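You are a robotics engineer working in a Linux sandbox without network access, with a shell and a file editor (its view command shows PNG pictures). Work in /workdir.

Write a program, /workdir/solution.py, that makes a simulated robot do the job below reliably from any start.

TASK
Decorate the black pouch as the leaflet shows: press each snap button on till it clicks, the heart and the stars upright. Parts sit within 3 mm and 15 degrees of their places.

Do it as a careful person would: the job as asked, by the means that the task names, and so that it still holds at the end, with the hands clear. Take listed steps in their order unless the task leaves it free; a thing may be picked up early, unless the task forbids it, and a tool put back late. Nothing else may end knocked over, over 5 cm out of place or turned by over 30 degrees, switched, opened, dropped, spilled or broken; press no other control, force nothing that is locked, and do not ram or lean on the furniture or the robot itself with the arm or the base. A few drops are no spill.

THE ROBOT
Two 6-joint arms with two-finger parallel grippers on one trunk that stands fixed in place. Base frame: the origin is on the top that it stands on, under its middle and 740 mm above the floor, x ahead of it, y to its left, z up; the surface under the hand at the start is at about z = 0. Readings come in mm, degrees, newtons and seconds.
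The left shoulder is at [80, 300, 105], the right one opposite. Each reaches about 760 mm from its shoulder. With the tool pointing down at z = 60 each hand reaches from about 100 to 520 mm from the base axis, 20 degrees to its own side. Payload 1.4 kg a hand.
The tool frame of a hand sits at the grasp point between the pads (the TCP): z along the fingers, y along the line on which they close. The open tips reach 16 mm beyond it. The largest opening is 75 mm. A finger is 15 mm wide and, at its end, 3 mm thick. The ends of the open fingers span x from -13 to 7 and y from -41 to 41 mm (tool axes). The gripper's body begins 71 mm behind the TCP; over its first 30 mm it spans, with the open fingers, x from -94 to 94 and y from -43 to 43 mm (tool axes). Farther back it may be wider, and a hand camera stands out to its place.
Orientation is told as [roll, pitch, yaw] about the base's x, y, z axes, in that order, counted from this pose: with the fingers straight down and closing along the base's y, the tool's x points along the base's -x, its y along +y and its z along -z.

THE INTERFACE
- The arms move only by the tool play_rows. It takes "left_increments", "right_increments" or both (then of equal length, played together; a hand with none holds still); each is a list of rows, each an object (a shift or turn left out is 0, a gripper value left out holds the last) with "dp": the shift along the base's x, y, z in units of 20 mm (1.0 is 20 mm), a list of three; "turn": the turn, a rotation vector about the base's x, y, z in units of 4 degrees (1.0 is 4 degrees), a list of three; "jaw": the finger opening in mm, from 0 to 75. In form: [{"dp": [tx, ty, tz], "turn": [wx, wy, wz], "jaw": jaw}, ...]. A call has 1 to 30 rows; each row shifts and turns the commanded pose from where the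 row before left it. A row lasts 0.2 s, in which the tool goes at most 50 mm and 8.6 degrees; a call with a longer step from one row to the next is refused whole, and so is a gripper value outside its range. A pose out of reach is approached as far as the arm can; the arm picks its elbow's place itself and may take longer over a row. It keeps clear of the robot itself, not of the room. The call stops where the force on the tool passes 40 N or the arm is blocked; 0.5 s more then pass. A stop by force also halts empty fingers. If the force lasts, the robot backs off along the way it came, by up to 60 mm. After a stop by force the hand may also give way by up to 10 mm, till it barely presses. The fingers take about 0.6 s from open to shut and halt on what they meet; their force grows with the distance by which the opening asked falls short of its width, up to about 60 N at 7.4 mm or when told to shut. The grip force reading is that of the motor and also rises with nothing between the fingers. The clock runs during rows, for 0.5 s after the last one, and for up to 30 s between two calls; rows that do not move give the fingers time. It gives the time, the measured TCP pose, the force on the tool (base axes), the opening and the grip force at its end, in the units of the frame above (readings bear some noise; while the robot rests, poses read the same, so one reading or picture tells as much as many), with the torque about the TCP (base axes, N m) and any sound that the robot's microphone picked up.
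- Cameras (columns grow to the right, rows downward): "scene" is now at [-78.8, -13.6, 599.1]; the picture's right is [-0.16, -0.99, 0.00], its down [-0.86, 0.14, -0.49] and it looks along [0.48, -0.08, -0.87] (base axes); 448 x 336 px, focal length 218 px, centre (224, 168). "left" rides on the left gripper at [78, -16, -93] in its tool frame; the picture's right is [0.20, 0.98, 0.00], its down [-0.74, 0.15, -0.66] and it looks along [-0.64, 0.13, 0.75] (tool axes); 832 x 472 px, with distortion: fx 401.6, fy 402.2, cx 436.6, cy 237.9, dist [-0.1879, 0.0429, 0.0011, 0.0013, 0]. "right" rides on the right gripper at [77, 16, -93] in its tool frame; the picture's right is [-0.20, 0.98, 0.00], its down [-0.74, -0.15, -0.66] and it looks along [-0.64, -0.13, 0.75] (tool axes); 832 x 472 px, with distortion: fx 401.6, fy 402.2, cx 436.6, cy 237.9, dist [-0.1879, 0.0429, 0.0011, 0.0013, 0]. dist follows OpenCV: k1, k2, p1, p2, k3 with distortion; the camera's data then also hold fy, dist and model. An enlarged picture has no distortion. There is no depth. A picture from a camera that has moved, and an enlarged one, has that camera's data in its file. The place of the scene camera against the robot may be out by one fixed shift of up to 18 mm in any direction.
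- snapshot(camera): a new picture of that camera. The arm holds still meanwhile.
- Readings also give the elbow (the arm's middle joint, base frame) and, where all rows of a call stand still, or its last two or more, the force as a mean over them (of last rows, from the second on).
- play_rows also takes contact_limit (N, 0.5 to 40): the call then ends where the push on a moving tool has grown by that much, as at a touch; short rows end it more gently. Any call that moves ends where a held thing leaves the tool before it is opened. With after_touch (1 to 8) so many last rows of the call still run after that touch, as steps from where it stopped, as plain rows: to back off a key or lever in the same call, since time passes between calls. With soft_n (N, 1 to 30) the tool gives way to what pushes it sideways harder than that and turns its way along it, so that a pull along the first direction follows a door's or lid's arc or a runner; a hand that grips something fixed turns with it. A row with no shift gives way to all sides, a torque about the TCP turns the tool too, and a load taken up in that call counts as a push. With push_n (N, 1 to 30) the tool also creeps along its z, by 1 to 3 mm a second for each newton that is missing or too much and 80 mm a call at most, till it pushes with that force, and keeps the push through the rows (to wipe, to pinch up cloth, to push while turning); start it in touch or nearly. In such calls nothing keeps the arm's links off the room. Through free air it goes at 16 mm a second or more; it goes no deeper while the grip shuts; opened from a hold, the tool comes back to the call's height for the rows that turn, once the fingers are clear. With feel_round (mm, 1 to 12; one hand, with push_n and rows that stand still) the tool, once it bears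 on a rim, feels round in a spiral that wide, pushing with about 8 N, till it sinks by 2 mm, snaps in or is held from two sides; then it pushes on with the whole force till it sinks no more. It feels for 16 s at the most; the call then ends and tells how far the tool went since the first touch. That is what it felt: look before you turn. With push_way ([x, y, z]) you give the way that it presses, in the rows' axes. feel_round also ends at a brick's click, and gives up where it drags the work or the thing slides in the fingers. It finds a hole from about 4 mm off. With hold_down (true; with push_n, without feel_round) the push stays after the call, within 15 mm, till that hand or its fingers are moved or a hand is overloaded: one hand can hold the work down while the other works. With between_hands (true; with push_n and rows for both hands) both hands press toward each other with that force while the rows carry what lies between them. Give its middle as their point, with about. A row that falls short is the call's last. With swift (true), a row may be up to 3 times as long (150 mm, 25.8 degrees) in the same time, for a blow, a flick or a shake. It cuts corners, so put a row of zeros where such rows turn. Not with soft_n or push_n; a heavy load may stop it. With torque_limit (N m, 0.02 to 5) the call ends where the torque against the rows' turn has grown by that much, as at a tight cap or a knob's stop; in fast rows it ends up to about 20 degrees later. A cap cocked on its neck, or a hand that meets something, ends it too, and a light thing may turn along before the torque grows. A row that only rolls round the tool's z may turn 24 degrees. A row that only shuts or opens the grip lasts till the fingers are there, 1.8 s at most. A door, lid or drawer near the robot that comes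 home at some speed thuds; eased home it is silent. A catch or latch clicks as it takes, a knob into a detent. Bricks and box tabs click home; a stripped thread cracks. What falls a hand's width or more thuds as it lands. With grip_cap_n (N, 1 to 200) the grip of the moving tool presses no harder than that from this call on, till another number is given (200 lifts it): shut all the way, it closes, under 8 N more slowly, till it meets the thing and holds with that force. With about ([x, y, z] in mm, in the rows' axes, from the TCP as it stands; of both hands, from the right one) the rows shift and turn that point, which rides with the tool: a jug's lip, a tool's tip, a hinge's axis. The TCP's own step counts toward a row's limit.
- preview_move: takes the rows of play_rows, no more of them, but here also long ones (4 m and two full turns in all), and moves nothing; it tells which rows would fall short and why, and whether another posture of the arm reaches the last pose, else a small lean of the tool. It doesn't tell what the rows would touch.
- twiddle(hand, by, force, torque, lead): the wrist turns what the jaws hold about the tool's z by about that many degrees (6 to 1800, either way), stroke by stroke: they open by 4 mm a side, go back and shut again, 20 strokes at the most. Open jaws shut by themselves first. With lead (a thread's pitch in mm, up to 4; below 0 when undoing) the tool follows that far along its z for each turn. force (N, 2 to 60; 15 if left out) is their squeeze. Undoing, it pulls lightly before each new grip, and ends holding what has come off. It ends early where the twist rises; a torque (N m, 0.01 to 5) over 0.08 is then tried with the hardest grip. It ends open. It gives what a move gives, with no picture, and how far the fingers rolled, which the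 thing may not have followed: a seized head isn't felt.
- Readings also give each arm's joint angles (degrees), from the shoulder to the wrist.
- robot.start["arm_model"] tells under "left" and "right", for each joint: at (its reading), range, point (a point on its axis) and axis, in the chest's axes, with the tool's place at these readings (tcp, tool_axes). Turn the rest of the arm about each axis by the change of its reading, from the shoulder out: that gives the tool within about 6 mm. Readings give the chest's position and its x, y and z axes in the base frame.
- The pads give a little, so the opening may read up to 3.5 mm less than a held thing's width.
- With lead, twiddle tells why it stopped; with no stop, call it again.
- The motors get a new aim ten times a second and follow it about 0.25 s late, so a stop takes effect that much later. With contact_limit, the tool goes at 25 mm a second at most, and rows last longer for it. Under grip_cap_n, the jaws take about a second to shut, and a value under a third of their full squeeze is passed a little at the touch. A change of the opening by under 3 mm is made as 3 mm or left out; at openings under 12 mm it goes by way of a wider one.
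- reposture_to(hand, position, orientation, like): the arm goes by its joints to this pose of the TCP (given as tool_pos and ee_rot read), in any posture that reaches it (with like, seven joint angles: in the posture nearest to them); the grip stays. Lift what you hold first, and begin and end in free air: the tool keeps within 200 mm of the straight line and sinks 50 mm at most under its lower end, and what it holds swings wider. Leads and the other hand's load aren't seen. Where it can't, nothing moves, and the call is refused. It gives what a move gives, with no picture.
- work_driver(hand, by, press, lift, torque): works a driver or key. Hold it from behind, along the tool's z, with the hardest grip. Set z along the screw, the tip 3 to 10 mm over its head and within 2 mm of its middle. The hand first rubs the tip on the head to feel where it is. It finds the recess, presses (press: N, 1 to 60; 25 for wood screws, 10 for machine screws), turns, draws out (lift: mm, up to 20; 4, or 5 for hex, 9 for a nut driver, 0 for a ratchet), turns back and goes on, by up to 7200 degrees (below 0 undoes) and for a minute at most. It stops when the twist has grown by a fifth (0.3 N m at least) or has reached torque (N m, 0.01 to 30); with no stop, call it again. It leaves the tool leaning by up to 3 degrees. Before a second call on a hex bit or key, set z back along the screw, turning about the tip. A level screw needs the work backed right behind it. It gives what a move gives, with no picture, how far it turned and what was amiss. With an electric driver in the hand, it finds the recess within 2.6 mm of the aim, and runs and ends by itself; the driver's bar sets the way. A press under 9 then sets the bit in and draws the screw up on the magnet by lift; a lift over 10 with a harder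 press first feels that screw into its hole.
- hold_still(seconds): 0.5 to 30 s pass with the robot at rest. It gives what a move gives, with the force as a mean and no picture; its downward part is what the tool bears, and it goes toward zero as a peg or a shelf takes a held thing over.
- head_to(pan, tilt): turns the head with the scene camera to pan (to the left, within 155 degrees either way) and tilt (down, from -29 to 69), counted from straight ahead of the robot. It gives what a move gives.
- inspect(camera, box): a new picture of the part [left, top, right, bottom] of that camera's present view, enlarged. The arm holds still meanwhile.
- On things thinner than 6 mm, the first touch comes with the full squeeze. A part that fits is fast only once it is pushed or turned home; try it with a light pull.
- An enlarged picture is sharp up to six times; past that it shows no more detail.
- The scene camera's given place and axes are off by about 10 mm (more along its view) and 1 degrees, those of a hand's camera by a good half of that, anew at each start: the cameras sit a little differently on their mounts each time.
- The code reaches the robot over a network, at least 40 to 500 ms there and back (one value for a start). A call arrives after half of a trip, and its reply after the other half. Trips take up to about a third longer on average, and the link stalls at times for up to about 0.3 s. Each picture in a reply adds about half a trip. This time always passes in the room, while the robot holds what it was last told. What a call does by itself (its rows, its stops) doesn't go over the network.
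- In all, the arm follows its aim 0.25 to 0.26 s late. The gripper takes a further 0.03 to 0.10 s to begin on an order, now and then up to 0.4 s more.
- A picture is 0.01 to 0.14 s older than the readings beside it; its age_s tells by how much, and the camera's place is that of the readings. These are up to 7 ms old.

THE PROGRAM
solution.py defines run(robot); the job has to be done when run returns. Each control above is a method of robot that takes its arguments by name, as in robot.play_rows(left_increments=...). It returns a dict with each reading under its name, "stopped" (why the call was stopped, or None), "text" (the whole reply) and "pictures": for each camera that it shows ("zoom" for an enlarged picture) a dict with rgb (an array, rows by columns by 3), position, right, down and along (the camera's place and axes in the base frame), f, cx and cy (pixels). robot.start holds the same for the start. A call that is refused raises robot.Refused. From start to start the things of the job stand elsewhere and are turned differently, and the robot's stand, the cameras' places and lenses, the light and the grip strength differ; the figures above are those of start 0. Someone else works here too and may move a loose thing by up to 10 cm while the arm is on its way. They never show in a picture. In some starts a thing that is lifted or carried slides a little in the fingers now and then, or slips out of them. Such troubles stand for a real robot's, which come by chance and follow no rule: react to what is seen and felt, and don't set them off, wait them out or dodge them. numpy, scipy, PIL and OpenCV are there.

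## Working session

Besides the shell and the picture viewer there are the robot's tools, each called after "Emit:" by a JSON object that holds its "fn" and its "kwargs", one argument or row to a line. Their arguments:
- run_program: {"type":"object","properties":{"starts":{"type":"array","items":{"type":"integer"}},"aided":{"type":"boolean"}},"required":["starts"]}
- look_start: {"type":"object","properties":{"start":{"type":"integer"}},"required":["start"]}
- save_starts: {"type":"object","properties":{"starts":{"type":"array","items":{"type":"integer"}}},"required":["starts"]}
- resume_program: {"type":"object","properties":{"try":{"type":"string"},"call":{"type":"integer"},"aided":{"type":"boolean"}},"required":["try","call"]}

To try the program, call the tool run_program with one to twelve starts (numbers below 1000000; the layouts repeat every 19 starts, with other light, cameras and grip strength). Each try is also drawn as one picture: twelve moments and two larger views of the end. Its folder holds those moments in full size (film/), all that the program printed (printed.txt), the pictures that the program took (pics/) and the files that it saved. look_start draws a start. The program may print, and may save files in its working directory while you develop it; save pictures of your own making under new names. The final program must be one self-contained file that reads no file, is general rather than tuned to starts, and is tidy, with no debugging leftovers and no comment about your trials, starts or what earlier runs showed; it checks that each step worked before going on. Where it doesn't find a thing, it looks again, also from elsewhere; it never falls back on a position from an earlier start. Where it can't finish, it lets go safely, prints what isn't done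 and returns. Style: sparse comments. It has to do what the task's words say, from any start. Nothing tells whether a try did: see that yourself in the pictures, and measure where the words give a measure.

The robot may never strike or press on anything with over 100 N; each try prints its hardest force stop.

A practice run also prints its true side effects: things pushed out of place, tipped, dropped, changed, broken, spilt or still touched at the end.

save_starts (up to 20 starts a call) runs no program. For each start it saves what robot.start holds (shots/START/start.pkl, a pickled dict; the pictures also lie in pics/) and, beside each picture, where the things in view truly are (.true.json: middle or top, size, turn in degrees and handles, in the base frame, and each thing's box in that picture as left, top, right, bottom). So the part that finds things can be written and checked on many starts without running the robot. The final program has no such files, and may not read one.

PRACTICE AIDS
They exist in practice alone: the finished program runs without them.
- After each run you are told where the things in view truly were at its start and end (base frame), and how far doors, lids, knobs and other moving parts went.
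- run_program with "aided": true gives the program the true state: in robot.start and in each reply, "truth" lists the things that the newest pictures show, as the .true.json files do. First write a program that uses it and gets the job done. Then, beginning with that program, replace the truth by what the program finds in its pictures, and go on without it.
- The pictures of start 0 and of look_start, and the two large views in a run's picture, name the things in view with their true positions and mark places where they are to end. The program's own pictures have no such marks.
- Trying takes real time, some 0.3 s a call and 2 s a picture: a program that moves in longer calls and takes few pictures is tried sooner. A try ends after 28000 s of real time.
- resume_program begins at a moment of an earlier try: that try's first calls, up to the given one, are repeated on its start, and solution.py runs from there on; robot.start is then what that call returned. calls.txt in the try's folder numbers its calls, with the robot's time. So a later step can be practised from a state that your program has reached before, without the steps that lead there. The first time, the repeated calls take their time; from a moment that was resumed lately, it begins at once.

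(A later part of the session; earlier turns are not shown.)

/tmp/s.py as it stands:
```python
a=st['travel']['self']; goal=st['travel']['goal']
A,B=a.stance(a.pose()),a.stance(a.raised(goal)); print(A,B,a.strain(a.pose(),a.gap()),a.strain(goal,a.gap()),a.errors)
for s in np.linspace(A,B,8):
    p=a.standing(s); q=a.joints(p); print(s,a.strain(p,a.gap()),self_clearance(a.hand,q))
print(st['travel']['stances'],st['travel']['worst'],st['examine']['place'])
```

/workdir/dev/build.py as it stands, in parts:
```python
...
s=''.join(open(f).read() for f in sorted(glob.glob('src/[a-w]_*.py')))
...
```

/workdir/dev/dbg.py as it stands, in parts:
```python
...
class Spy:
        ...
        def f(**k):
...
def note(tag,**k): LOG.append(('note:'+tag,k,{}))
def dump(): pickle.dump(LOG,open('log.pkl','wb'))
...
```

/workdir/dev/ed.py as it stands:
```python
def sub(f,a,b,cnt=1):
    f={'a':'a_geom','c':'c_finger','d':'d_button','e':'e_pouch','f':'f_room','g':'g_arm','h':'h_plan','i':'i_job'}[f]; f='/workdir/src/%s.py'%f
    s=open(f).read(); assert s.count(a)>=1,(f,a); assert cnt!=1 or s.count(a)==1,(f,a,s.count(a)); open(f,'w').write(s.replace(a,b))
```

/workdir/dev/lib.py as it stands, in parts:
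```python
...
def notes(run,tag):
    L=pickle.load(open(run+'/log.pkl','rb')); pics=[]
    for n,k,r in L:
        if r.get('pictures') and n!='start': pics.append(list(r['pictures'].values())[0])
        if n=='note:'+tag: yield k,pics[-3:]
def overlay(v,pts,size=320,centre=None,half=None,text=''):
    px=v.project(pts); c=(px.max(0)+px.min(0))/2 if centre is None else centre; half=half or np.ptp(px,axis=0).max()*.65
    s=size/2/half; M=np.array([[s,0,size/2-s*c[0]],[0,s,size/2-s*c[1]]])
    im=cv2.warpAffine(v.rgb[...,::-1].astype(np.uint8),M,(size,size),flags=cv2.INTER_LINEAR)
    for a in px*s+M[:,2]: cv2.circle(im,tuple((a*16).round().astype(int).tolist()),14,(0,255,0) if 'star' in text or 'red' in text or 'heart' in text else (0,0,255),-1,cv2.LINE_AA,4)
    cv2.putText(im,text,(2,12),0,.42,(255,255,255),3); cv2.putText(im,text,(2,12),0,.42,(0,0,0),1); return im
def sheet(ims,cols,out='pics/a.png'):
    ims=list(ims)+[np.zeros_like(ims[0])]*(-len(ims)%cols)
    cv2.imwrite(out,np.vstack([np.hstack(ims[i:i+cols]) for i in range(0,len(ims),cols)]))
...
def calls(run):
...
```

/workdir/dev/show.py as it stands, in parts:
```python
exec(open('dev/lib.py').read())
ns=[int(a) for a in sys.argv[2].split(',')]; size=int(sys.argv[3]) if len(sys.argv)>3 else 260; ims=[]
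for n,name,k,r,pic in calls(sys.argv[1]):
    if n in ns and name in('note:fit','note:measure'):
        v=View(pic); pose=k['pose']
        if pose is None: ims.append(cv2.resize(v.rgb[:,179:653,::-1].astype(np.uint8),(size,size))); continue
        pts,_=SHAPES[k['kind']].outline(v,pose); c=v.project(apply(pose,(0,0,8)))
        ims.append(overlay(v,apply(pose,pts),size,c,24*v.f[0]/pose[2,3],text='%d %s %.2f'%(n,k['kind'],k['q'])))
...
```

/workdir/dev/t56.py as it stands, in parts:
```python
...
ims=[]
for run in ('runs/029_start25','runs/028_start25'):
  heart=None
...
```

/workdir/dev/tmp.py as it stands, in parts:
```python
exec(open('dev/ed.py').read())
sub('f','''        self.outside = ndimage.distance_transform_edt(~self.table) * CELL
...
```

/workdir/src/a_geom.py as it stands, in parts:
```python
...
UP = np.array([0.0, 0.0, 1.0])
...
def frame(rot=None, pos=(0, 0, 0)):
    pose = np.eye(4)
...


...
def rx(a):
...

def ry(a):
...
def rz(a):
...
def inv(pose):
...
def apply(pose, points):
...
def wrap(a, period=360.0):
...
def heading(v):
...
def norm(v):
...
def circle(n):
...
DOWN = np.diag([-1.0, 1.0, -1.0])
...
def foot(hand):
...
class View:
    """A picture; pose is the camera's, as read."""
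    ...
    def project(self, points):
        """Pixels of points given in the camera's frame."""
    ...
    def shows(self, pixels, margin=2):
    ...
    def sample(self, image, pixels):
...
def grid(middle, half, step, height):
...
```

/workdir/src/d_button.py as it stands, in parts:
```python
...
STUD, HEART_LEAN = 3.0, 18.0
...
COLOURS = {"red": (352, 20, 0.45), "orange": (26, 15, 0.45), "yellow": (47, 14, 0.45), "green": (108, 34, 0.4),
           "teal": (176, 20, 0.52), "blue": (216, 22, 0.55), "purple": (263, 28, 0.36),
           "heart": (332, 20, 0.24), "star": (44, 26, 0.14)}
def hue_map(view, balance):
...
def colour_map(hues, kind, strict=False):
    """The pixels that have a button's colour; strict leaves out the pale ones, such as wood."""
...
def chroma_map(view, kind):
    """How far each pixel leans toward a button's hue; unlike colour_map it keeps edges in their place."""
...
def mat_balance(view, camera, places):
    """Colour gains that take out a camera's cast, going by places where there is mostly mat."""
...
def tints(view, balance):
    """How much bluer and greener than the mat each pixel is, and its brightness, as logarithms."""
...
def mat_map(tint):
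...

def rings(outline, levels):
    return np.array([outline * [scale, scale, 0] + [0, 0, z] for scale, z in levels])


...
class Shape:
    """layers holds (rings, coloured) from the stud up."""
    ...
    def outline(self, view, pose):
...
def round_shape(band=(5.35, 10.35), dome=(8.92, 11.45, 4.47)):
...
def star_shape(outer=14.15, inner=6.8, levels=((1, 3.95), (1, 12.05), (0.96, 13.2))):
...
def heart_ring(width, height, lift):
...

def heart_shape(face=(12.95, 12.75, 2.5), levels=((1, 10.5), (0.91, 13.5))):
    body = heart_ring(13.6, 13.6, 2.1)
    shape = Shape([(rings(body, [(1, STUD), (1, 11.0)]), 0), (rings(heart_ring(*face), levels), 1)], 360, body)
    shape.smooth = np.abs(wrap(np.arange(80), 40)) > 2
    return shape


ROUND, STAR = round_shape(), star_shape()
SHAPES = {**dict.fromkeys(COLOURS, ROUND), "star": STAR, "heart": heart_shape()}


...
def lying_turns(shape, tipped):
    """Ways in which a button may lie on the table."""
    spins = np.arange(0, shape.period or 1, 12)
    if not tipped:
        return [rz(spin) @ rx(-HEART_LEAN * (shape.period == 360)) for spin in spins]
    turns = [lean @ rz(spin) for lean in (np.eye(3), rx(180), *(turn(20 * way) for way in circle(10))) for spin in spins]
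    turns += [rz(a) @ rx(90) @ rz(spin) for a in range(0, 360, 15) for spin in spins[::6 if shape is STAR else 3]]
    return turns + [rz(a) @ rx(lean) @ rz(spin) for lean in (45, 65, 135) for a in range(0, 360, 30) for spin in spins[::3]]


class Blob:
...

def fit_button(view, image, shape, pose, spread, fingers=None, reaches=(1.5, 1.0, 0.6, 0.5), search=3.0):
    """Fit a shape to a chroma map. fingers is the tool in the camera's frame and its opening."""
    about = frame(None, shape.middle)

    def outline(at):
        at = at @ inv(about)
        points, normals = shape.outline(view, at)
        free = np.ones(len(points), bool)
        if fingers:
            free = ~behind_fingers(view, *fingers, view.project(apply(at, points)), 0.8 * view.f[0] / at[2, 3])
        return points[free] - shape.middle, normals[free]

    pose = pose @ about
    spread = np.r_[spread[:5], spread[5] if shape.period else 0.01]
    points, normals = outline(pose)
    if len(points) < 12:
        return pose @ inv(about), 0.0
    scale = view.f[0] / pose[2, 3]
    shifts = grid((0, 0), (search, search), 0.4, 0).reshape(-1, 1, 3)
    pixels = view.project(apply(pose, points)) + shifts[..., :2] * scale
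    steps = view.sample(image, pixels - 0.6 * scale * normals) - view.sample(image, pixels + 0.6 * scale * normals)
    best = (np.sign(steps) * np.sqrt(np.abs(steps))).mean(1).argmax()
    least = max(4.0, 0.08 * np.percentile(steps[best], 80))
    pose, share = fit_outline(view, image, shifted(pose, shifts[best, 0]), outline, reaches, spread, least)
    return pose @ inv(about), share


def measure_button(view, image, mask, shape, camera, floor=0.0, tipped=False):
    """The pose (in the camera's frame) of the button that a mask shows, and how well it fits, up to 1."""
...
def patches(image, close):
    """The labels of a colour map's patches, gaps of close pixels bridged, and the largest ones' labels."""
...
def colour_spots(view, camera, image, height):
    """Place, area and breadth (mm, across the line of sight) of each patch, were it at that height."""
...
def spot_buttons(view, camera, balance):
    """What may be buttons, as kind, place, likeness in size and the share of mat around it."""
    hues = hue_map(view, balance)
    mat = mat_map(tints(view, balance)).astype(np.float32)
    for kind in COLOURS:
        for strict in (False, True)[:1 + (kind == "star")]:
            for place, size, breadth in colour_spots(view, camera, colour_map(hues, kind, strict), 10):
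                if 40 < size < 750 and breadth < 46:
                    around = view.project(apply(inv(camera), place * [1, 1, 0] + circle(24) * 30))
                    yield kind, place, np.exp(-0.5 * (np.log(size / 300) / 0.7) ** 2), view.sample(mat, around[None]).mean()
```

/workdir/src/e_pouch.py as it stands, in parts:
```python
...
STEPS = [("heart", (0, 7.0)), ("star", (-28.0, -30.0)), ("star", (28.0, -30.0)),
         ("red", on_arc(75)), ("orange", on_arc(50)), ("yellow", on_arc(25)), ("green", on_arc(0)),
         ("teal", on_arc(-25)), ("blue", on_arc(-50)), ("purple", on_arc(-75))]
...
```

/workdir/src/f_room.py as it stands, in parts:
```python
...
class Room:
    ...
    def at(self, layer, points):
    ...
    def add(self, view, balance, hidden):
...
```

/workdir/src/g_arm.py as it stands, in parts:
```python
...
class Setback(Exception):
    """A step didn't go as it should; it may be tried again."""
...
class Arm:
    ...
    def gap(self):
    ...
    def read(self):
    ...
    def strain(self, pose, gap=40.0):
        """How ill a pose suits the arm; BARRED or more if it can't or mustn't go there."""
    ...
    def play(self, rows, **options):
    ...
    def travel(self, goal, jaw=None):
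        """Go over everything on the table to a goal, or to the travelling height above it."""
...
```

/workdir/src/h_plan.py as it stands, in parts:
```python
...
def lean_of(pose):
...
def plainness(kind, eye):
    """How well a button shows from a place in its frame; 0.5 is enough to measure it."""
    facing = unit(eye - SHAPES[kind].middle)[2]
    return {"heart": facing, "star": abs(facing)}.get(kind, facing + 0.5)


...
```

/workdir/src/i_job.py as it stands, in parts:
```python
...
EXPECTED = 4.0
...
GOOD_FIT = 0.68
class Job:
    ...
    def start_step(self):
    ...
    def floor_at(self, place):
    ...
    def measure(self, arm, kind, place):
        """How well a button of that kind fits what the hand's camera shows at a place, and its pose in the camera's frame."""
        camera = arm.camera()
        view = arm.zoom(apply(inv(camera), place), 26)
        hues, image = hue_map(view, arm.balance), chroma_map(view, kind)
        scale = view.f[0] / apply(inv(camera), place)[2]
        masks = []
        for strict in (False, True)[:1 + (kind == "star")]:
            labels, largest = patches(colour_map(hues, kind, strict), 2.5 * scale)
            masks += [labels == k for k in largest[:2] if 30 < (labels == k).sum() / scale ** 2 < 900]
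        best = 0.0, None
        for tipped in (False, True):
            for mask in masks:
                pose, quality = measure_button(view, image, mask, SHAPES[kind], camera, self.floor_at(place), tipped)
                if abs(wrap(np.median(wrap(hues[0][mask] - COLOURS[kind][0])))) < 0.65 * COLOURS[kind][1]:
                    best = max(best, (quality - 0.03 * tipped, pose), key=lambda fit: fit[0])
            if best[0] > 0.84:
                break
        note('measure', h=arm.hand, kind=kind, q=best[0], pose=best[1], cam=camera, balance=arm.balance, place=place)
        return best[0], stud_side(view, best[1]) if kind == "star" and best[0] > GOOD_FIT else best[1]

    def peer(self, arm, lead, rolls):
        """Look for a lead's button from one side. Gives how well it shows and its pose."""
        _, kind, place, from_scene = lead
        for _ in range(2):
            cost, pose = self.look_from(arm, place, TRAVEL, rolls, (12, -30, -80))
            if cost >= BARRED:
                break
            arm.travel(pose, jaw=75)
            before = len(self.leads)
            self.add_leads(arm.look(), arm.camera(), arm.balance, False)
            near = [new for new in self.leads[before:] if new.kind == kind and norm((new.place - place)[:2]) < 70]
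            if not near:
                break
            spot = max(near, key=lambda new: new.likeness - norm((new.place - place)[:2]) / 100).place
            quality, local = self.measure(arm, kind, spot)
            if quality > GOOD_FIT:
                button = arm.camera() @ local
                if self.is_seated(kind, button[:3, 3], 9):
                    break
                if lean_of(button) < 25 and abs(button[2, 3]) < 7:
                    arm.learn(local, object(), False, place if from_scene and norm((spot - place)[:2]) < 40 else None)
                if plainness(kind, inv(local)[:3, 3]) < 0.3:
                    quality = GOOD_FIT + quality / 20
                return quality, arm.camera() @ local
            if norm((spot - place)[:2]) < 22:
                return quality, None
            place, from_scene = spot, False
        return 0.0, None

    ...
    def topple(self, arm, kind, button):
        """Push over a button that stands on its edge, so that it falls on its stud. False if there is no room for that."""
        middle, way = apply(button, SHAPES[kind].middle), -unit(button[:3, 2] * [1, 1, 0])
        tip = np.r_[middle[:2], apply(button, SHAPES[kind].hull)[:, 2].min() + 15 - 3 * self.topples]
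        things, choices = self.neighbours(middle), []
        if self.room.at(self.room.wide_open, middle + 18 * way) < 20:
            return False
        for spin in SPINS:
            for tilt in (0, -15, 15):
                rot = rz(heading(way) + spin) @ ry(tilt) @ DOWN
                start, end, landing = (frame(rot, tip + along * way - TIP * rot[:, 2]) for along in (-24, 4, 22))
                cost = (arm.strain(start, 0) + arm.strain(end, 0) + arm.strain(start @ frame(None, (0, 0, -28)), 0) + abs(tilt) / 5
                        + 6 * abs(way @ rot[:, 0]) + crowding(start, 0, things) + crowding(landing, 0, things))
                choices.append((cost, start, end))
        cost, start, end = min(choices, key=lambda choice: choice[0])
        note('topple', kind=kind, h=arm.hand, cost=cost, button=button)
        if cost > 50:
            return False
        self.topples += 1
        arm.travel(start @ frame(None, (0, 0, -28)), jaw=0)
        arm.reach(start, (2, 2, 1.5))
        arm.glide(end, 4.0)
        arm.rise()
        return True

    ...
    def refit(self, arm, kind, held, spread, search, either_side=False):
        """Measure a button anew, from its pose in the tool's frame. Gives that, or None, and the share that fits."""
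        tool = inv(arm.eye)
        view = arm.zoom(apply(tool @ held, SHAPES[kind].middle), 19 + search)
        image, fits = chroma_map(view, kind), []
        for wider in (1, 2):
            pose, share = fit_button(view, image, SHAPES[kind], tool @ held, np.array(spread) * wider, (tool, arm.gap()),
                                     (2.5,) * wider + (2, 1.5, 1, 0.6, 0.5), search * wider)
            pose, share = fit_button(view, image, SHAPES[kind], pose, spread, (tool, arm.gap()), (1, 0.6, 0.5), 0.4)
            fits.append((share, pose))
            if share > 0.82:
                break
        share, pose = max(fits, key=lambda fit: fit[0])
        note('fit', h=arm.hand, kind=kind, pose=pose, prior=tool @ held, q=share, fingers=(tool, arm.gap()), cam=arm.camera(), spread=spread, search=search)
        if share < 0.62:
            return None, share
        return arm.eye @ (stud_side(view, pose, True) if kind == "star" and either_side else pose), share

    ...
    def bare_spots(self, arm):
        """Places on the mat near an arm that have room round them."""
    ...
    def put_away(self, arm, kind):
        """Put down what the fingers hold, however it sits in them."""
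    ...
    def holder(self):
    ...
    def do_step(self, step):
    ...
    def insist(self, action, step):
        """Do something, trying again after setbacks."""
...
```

View /workdir/pics/a.png

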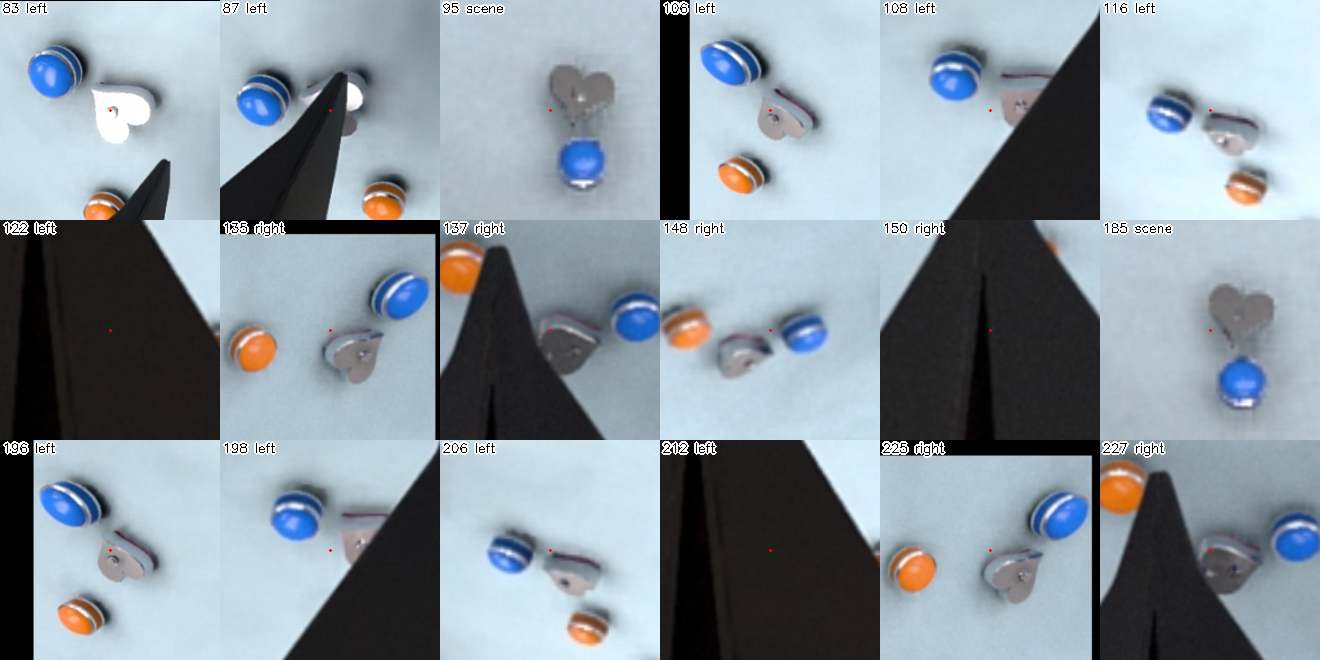

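```bash
cd /workdir; cat > /tmp/e.py <<'E'
exec(open('dev/ed.py').read())
sub('i','''        if self.room.at(self.room.wide_open, middle + 18 * way) < 20:
''','''        if (self.room.at(self.room.wide_open, [middle + 18 * way, middle - 24 * way]) < (20, 8)).any():
''')
sub('d','''def rings(outline, levels):''','''def metal_map(tint):
    """The pixels that may show bare metal, which is greyer than the mat."""
    mat = mat_map(tint)
    return (np.abs(tint[0] + 0.3) < 0.2) & (tint[2] > np.median(tint[2][mat] if mat.any() else tint[2]) - 1.1)


def rings(outline, levels):''')
sub('d','''def heart_shape(face=(12.95, 12.75, 2.5), levels=((1, 10.5), (0.91, 13.5))):
    body = heart_ring(13.6, 13.6, 2.1)
    shape = Shape([(rings(body, [(1, STUD), (1, 11.0)]), 0), (rings(heart_ring(*face), levels), 1)], 360, body)
    shape.smooth = np.abs(wrap(np.arange(80), 40)) > 2
    return shape


ROUND, STAR = round_shape(), star_shape()
SHAPES = {**dict.fromkeys(COLOURS, ROUND), "star": STAR, "heart": heart_shape()}
''','''def heart_shapes():
    """The heart as its pink face shows it, and as its metal back does."""
    body, face = heart_ring(13.6, 13.6, 2.1), heart_ring(12.95, 12.75, 2.5)
    shapes = (Shape([(rings(body, [(1, STUD), (1, 11.0)]), 0), (rings(face, [(1, 10.5), (0.91, 13.5)]), 1)], 360, body),
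              Shape([(rings(body, [(1, STUD), (1, STUD + 0.3)]), 1)], 360, body))
    for shape in shapes:
        shape.smooth = np.abs(wrap(np.arange(80), 40)) > 2
    return shapes


ROUND, STAR = round_shape(), star_shape()
HEART, HEART_BACK = heart_shapes()
SHAPES = {**dict.fromkeys(COLOURS, ROUND), "star": STAR, "heart": HEART}


def shape_seen(kind, pose):
    """The shape that a button at a pose in the camera's frame shows."""
    return HEART_BACK if kind == "heart" and inv(pose)[2, 3] < 0 else SHAPES[kind]


def looks(hues, tint, kind):
    """The ways in which a button may show: a map of its pixels, and the shape that they make."""
    yield colour_map(hues, kind), SHAPES[kind]
    if kind == "star":
        yield colour_map(hues, kind, True), STAR
    if kind == "heart":
        yield metal_map(tint), HEART_BACK
''')
sub('d','''    if not tipped:
        return [rz(spin) @ rx(-HEART_LEAN * (shape.period == 360)) for spin in spins]
''','''    if shape is HEART_BACK:
        return [rz(spin) @ rx(180) for spin in spins]
    if not tipped:
        return [rz(spin) @ rx(-HEART_LEAN * (shape is HEART)) for spin in spins]
''')
sub('d','''    hues = hue_map(view, balance)
    mat = mat_map(tints(view, balance)).astype(np.float32)
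    for kind in COLOURS:
        for strict in (False, True)[:1 + (kind == "star")]:
            for place, size, breadth in colour_spots(view, camera, colour_map(hues, kind, strict), 10):
                if 40 < size < 750 and breadth < 46:
                    around = view.project(apply(inv(camera), place * [1, 1, 0] + circle(24) * 30))
                    yield kind, place, np.exp(-0.5 * (np.log(size / 300) / 0.7) ** 2), view.sample(mat, around[None]).mean()
''','''    hues, tint = hue_map(view, balance), tints(view, balance)
    mat = mat_map(tint).astype(np.float32)
    for kind in COLOURS:
        for image, shape in looks(hues, tint, kind):
            for place, size, breadth in colour_spots(view, camera, image, 10):
                if 40 < size < 750 and breadth < 46:
                    around = view.project(apply(inv(camera), place * [1, 1, 0] + circle(24) * 30))
                    likeness = np.exp(-0.5 * (np.log(size / 300) / 0.7) ** 2) * (0.28 if shape is HEART_BACK else 1)
                    yield kind, place, likeness, view.sample(mat, around[None]).mean()
''')
sub('i','''        masks = []
        for strict in (False, True)[:1 + (kind == "star")]:
            labels, largest = patches(colour_map(hues, kind, strict), 2.5 * scale)
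            masks += [labels == k for k in largest[:2] if 30 < (labels == k).sum() / scale ** 2 < 900]
        best = 0.0, None
        for tipped in (False, True):
            for mask in masks:
                pose, quality = measure_button(view, image, mask, SHAPES[kind], camera, self.floor_at(place), tipped)
                if abs(wrap(np.median(wrap(hues[0][mask] - COLOURS[kind][0])))) < 0.65 * COLOURS[kind][1]:
                    best = max(best, (quality - 0.03 * tipped, pose), key=lambda fit: fit[0])
            if best[0] > 0.84:
                break
''','''        trials = []
        for pixels, shape in looks(hues, tints(view, arm.balance), kind):
            labels, largest = patches(pixels, 2.5 * scale * (shape is not HEART_BACK))
            for mask in (labels == k for k in largest[:2] if 30 < (labels == k).sum() / scale ** 2 < 900):
                if shape is HEART_BACK:
                    trials.append((0.08, mask, shape, False))
                elif abs(np.median(wrap(hues[0][mask] - COLOURS[kind][0]))) < 0.65 * COLOURS[kind][1]:
                    trials += [(0.0, mask, shape, False), (0.03, mask, shape, True)]
        best = 0.0, None
        for doubt, mask, shape, tipped in sorted(trials, key=lambda trial: trial[0]):
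            if not doubt or best[0] < 0.84:
                pose, quality = measure_button(view, image, mask, shape, camera, self.floor_at(place), tipped)
                best = max(best, (quality - doubt, pose), key=lambda fit: fit[0])
''')
sub('i','''        image, fits = chroma_map(view, kind), []
''','''        image, shape, fits = chroma_map(view, kind), shape_seen(kind, tool @ held), []
''')
sub('i','fit_button(view, image, SHAPES[kind], tool @ held,','fit_button(view, image, shape, tool @ held,')
sub('i','fit_button(view, image, SHAPES[kind], pose, spread','fit_button(view, image, shape, pose, spread')
sub('h','''    return {"heart": facing, "star": abs(facing)}.get(kind, facing + 0.5)''','''    return {"heart": max(facing, -0.7 * facing), "star": abs(facing)}.get(kind, facing + 0.5)''')
sub('i','''            near = [new for new in self.leads[before:] if new.kind == kind and norm((new.place - place)[:2]) < 70]
            if not near:
                break
            spot = max(near, key=lambda new: new.likeness - norm((new.place - place)[:2]) / 100).place
            quality, local = self.measure(arm, kind, spot)
''','''            near = [new for new in self.leads[before:] if new.kind == kind and norm((new.place - place)[:2]) < (130 if expected else 70)]
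            if not near:
                break
            sights = []
            for new in sorted(near, key=lambda new: norm((new.place - place)[:2]) / 100 - new.likeness)[:3 if expected else 1]:
                if all(quality <= GOOD_FIT and norm(new.place - spot) > 10 for quality, _, spot in sights):
                    sights.append((*self.measure(arm, kind, new.place), new.place))
            quality, local, spot = max(sights, key=lambda sight: sight[0])
''')
sub('i','''        _, kind, place, from_scene = lead
''','''        likeness, kind, place, from_scene = lead
        expected = likeness == EXPECTED
''')
E
python /tmp/e.py; python dev/build.py e12; sed -i "s/SHAPES\[k\['kind'\]\].outline/shape_seen(k['kind'],pose).outline/" dev/show.py
cat > dev/t57.py <<'E'
exec(open('dev/lib.py').read())
run='runs/029_start25'; heart=None; bal={}; ims=[]
for n,name,k,r,pic in calls(run):
    if name=='note:measure': bal[k['h']]=k['balance']
for n,name,k,r,pic in calls(run):
    for t in r.get('truth') or []:
        if 'heart' in t['name']: heart=t
    if r.get('pictures') and n in(83,87,95,106,108,116,135,137,148):
        v=View(pic); b=bal.get(k['camera'],bal['left']) if k['camera']!='scene' else mat_balance(v,v.pose,grid((110, 0), (60, 200), 8, 0).reshape(-1, 3))
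        S=[(round(l,2),round(m,2),p[:2].round()) for kind,p,l,m in spot_buttons(v,v.pose,b) if kind=='heart' and l*(.15+.85*m)>.1]
        print(n,[(a,b_,c.tolist()) for a,b_,c in S])
        q=apply(inv(v.pose),heart['centre']); px=v.project(q); m=metal_map(tints(v,b)); labels,largest=patches(m,0)
        scale=v.f[0]/q[2]; best=[]
        for kk in largest:
            mask=labels==kk
            if 30<mask.sum()/scale**2<900 and norm(np.argwhere(mask).mean(0)[::-1]-px)<25*scale:
                pose,ql=measure_button(v,chroma_map(v,'heart'),mask,HEART_BACK,v.pose); best.append((ql,pose))
        if best:
            ql,pose=max(best,key=lambda x:x[0]); W=v.pose@pose; print('   fit',round(ql,2),apply(W,(0,0,7)).round(),round(lean_of(W)),round(heading(W[:3,1])))
            ims.append(overlay(v,apply(pose,HEART_BACK.outline(v,pose)[0]),220,None,30*scale,text='%d heart %.2f'%(n,ql)))
sheet(ims,6)
E
python dev/t57.py
```

```text
undefined place in top
2203 lines
83 [(np.float64(0.25), np.float32(0.88), [154.0, -14.0]), (np.float64(0.28), np.float32(0.46), [105.0, -343.0])]
   fit 0.96 [152.  -9.  15.] 180 -11
87 [(np.float64(0.28), np.float32(0.46), [104.0, -334.0]), (np.float64(0.1), np.float32(1.0), [221.0, -112.0])]
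   fit 0.43 [153.  -7.  14.] 178 -13
95 [(np.float64(0.37), np.float32(0.88), [153.0, 320.0]), (np.float64(0.71), np.float32(0.0), [544.0, -35.0]), (np.float64(0.28), np.float32(0.88), [157.0, -29.0]), (np.float64(0.2), np.float32(0.91), [148.0, 314.0]), (np.float64(0.24), np.float32(1.0), [209.0, 170.0]), (np.float64(0.22), np.float32(1.0), [172.0, -84.0]), (np.float64(0.21), np.float32(0.92), [220.0, -131.0]), (np.float64(0.23), np.float32(1.0), [410.0, 289.0]), (np.float64(0.2), np.float32(0.81), [399.0, 376.0])]
   fit 0.87 [153. -28.  10.] 179 -13
106 [(np.float64(0.67), np.float32(0.14), [489.0, 316.0]), (np.float64(0.27), np.float32(0.88), [156.0, -14.0]), (np.float64(0.12), np.float32(1.0), [196.0, 190.0]), (np.float64(0.12), np.float32(0.85), [174.0, -63.0]), (np.float64(0.13), np.float32(0.91), [220.0, -107.0]), (np.float64(0.13), np.float32(0.84), [374.0, 409.0]), (np.float64(0.1), np.float32(0.96), [387.0, 319.0])]
   fit 0.91 [153. -13.   6.] 178 -12
108 [(np.float64(0.1), np.float32(1.0), [202.0, 199.0]), (np.float64(0.2), np.float32(0.43), [157.0, -5.0]), (np.float64(0.22), np.float32(0.71), [99.0, -186.0])]
   fit 0.54 [157.  -2.   7.] 177 -10
116 [(np.float64(0.77), np.float32(1.0), [137.0, 324.0]), (np.float64(0.15), np.float32(1.0), [137.0, 325.0]), (np.float64(0.13), np.float32(1.0), [375.0, 408.0]), (np.float64(0.17), np.float32(0.88), [205.0, 179.0]), (np.float64(0.25), np.float32(0.74), [184.0, -89.0]), (np.float64(0.26), np.float32(0.54), [233.0, -130.0]), (np.float64(0.16), np.float32(0.75), [165.0, -35.0])]
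   fit 0.86 [166. -61.  -2.] 176 116
135 [(np.float64(0.28), np.float32(0.83), [157.0, 6.0]), (np.float64(0.15), np.float32(1.0), [216.0, -105.0]), (np.float64(0.12), np.float32(1.0), [171.0, -57.0]), (np.float64(0.19), np.float32(0.87), [440.0, 361.0])]
   fit 0.89 [153.  -0.  13.] 177 -16
137 [(np.float64(0.81), np.float32(0.86), [151.0, 381.0]), (np.float64(0.92), np.float32(0.0), [1187.0, 118.0]), (np.float64(0.28), np.float32(0.42), [148.0, -8.0]), (np.float64(0.16), np.float32(0.99), [204.0, -114.0]), (np.float64(0.23), np.float32(0.83), [150.0, 382.0])]
   fit 0.67 [143. -13.  15.] 177 -16
148 [(np.float64(0.51), np.float32(0.87), [167.0, 357.0]), (np.float64(0.22), np.float32(0.88), [227.0, -108.0]), (np.float64(0.19), np.float32(0.88), [183.0, -61.0]), (np.float64(0.27), np.float32(0.82), [224.0, 201.0]), (np.float64(0.25), np.float32(0.88), [166.0, 362.0])]
   fit 0.76 [165.  -7.   9.] 178 -14
```

```bash
cd /workdir; cat > /tmp/e.py <<'E'
exec(open('dev/ed.py').read())
sub('d','''    return (np.abs(tint[0] + 0.3) < 0.2) & (tint[2] > np.median(tint[2][mat] if mat.any() else tint[2]) - 1.1)
''','''    grey = (tint[0] < -0.1) & (ndimage.minimum_filter(tint[0], 5) > -0.6)
    return grey & (tint[2] > np.median(tint[2][mat] if mat.any() else tint[2]) - 1.1)
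''')
E
python /tmp/e.py
cat > dev/e13.py <<'E'
TROUBLES=(Exception,)
_run=run
def run(robot):
    robot=Spy(robot)
    seed=int(abs(robot.start['left_tool_pos'][2])*10+abs(robot.start['right_tool_pos'][0])*10); rng=np.random.default_rng(seed)
    mode='pop' if seed%5==0 else 'drop'; print(mode); done=set(); cur=[0]
    _take,_push_in,_confirm=Job.take,Job.push_in,Job.confirm
    def take(s,arm,kind,*a):
        _take(s,arm,kind,*a)
        if mode=='drop' and cur[0] not in done:
            done.add(cur[0]); spots=sorted(s.bare_spots(arm),key=lambda p:abs(norm(p-foot(arm.hand))-290)-min(s.room.at(s.room.open,p),90))
            for p in spots:
                rot=rz(heading(p-foot(arm.hand))+rng.uniform(-40,40))@ry(rng.choice([-1,1])*rng.uniform(20,40))@rx(rng.uniform(-25,25))@DOWN; goal=frame(rot,p+66*UP)
                if arm.strain(goal)<10: break
            arm.travel(goal); note('drop',kind=kind)
            try: arm.play([{'jaw':arm.gap()+6,'dp':[.3,.3,0]},{'dp':[.3,.3,0]},{'dp':[.3,.3,0]},{},{},{},{},{}])
            except Setback: pass
            raise Setback('dropped on purpose')
    def push_in(s,arm,base,forces):
        if mode=='pop' and cur[0] not in done:
            done.add(cur[0])
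            if not _push_in(s,arm,base,(1.5,)): s.link.snaps+=1; s.fake=True
            return True
        return _push_in(s,arm,base,forces)
    def confirm(s,arm,step):
        if getattr(s,'fake',False): s.fake=False; s.link.snaps-=1; s.link.popped=True
        return _confirm(s,arm,step)
    def decorate(s):
        s.insist(s.begin,0)
        for step in (0,1,3,7,8):
            cur[0]=step; s.start_step()
            try: s.insist(lambda: s.do_step(step),step)
            except Setback as e:
                print('GAVE UP',step,str(e)[-60:])
                if s.holder(): s.put_away(s.holder(),STEPS[step][0])
        print('seated',list(s.seated))
    Job.take,Job.push_in,Job.confirm,Job.decorate=take,push_in,confirm,decorate
    Job.finish=lambda s:None
    try: _run(robot)
    finally: dump()
E
python dev/build.py e13
```

```text
undefined place in top
2237 lines
```

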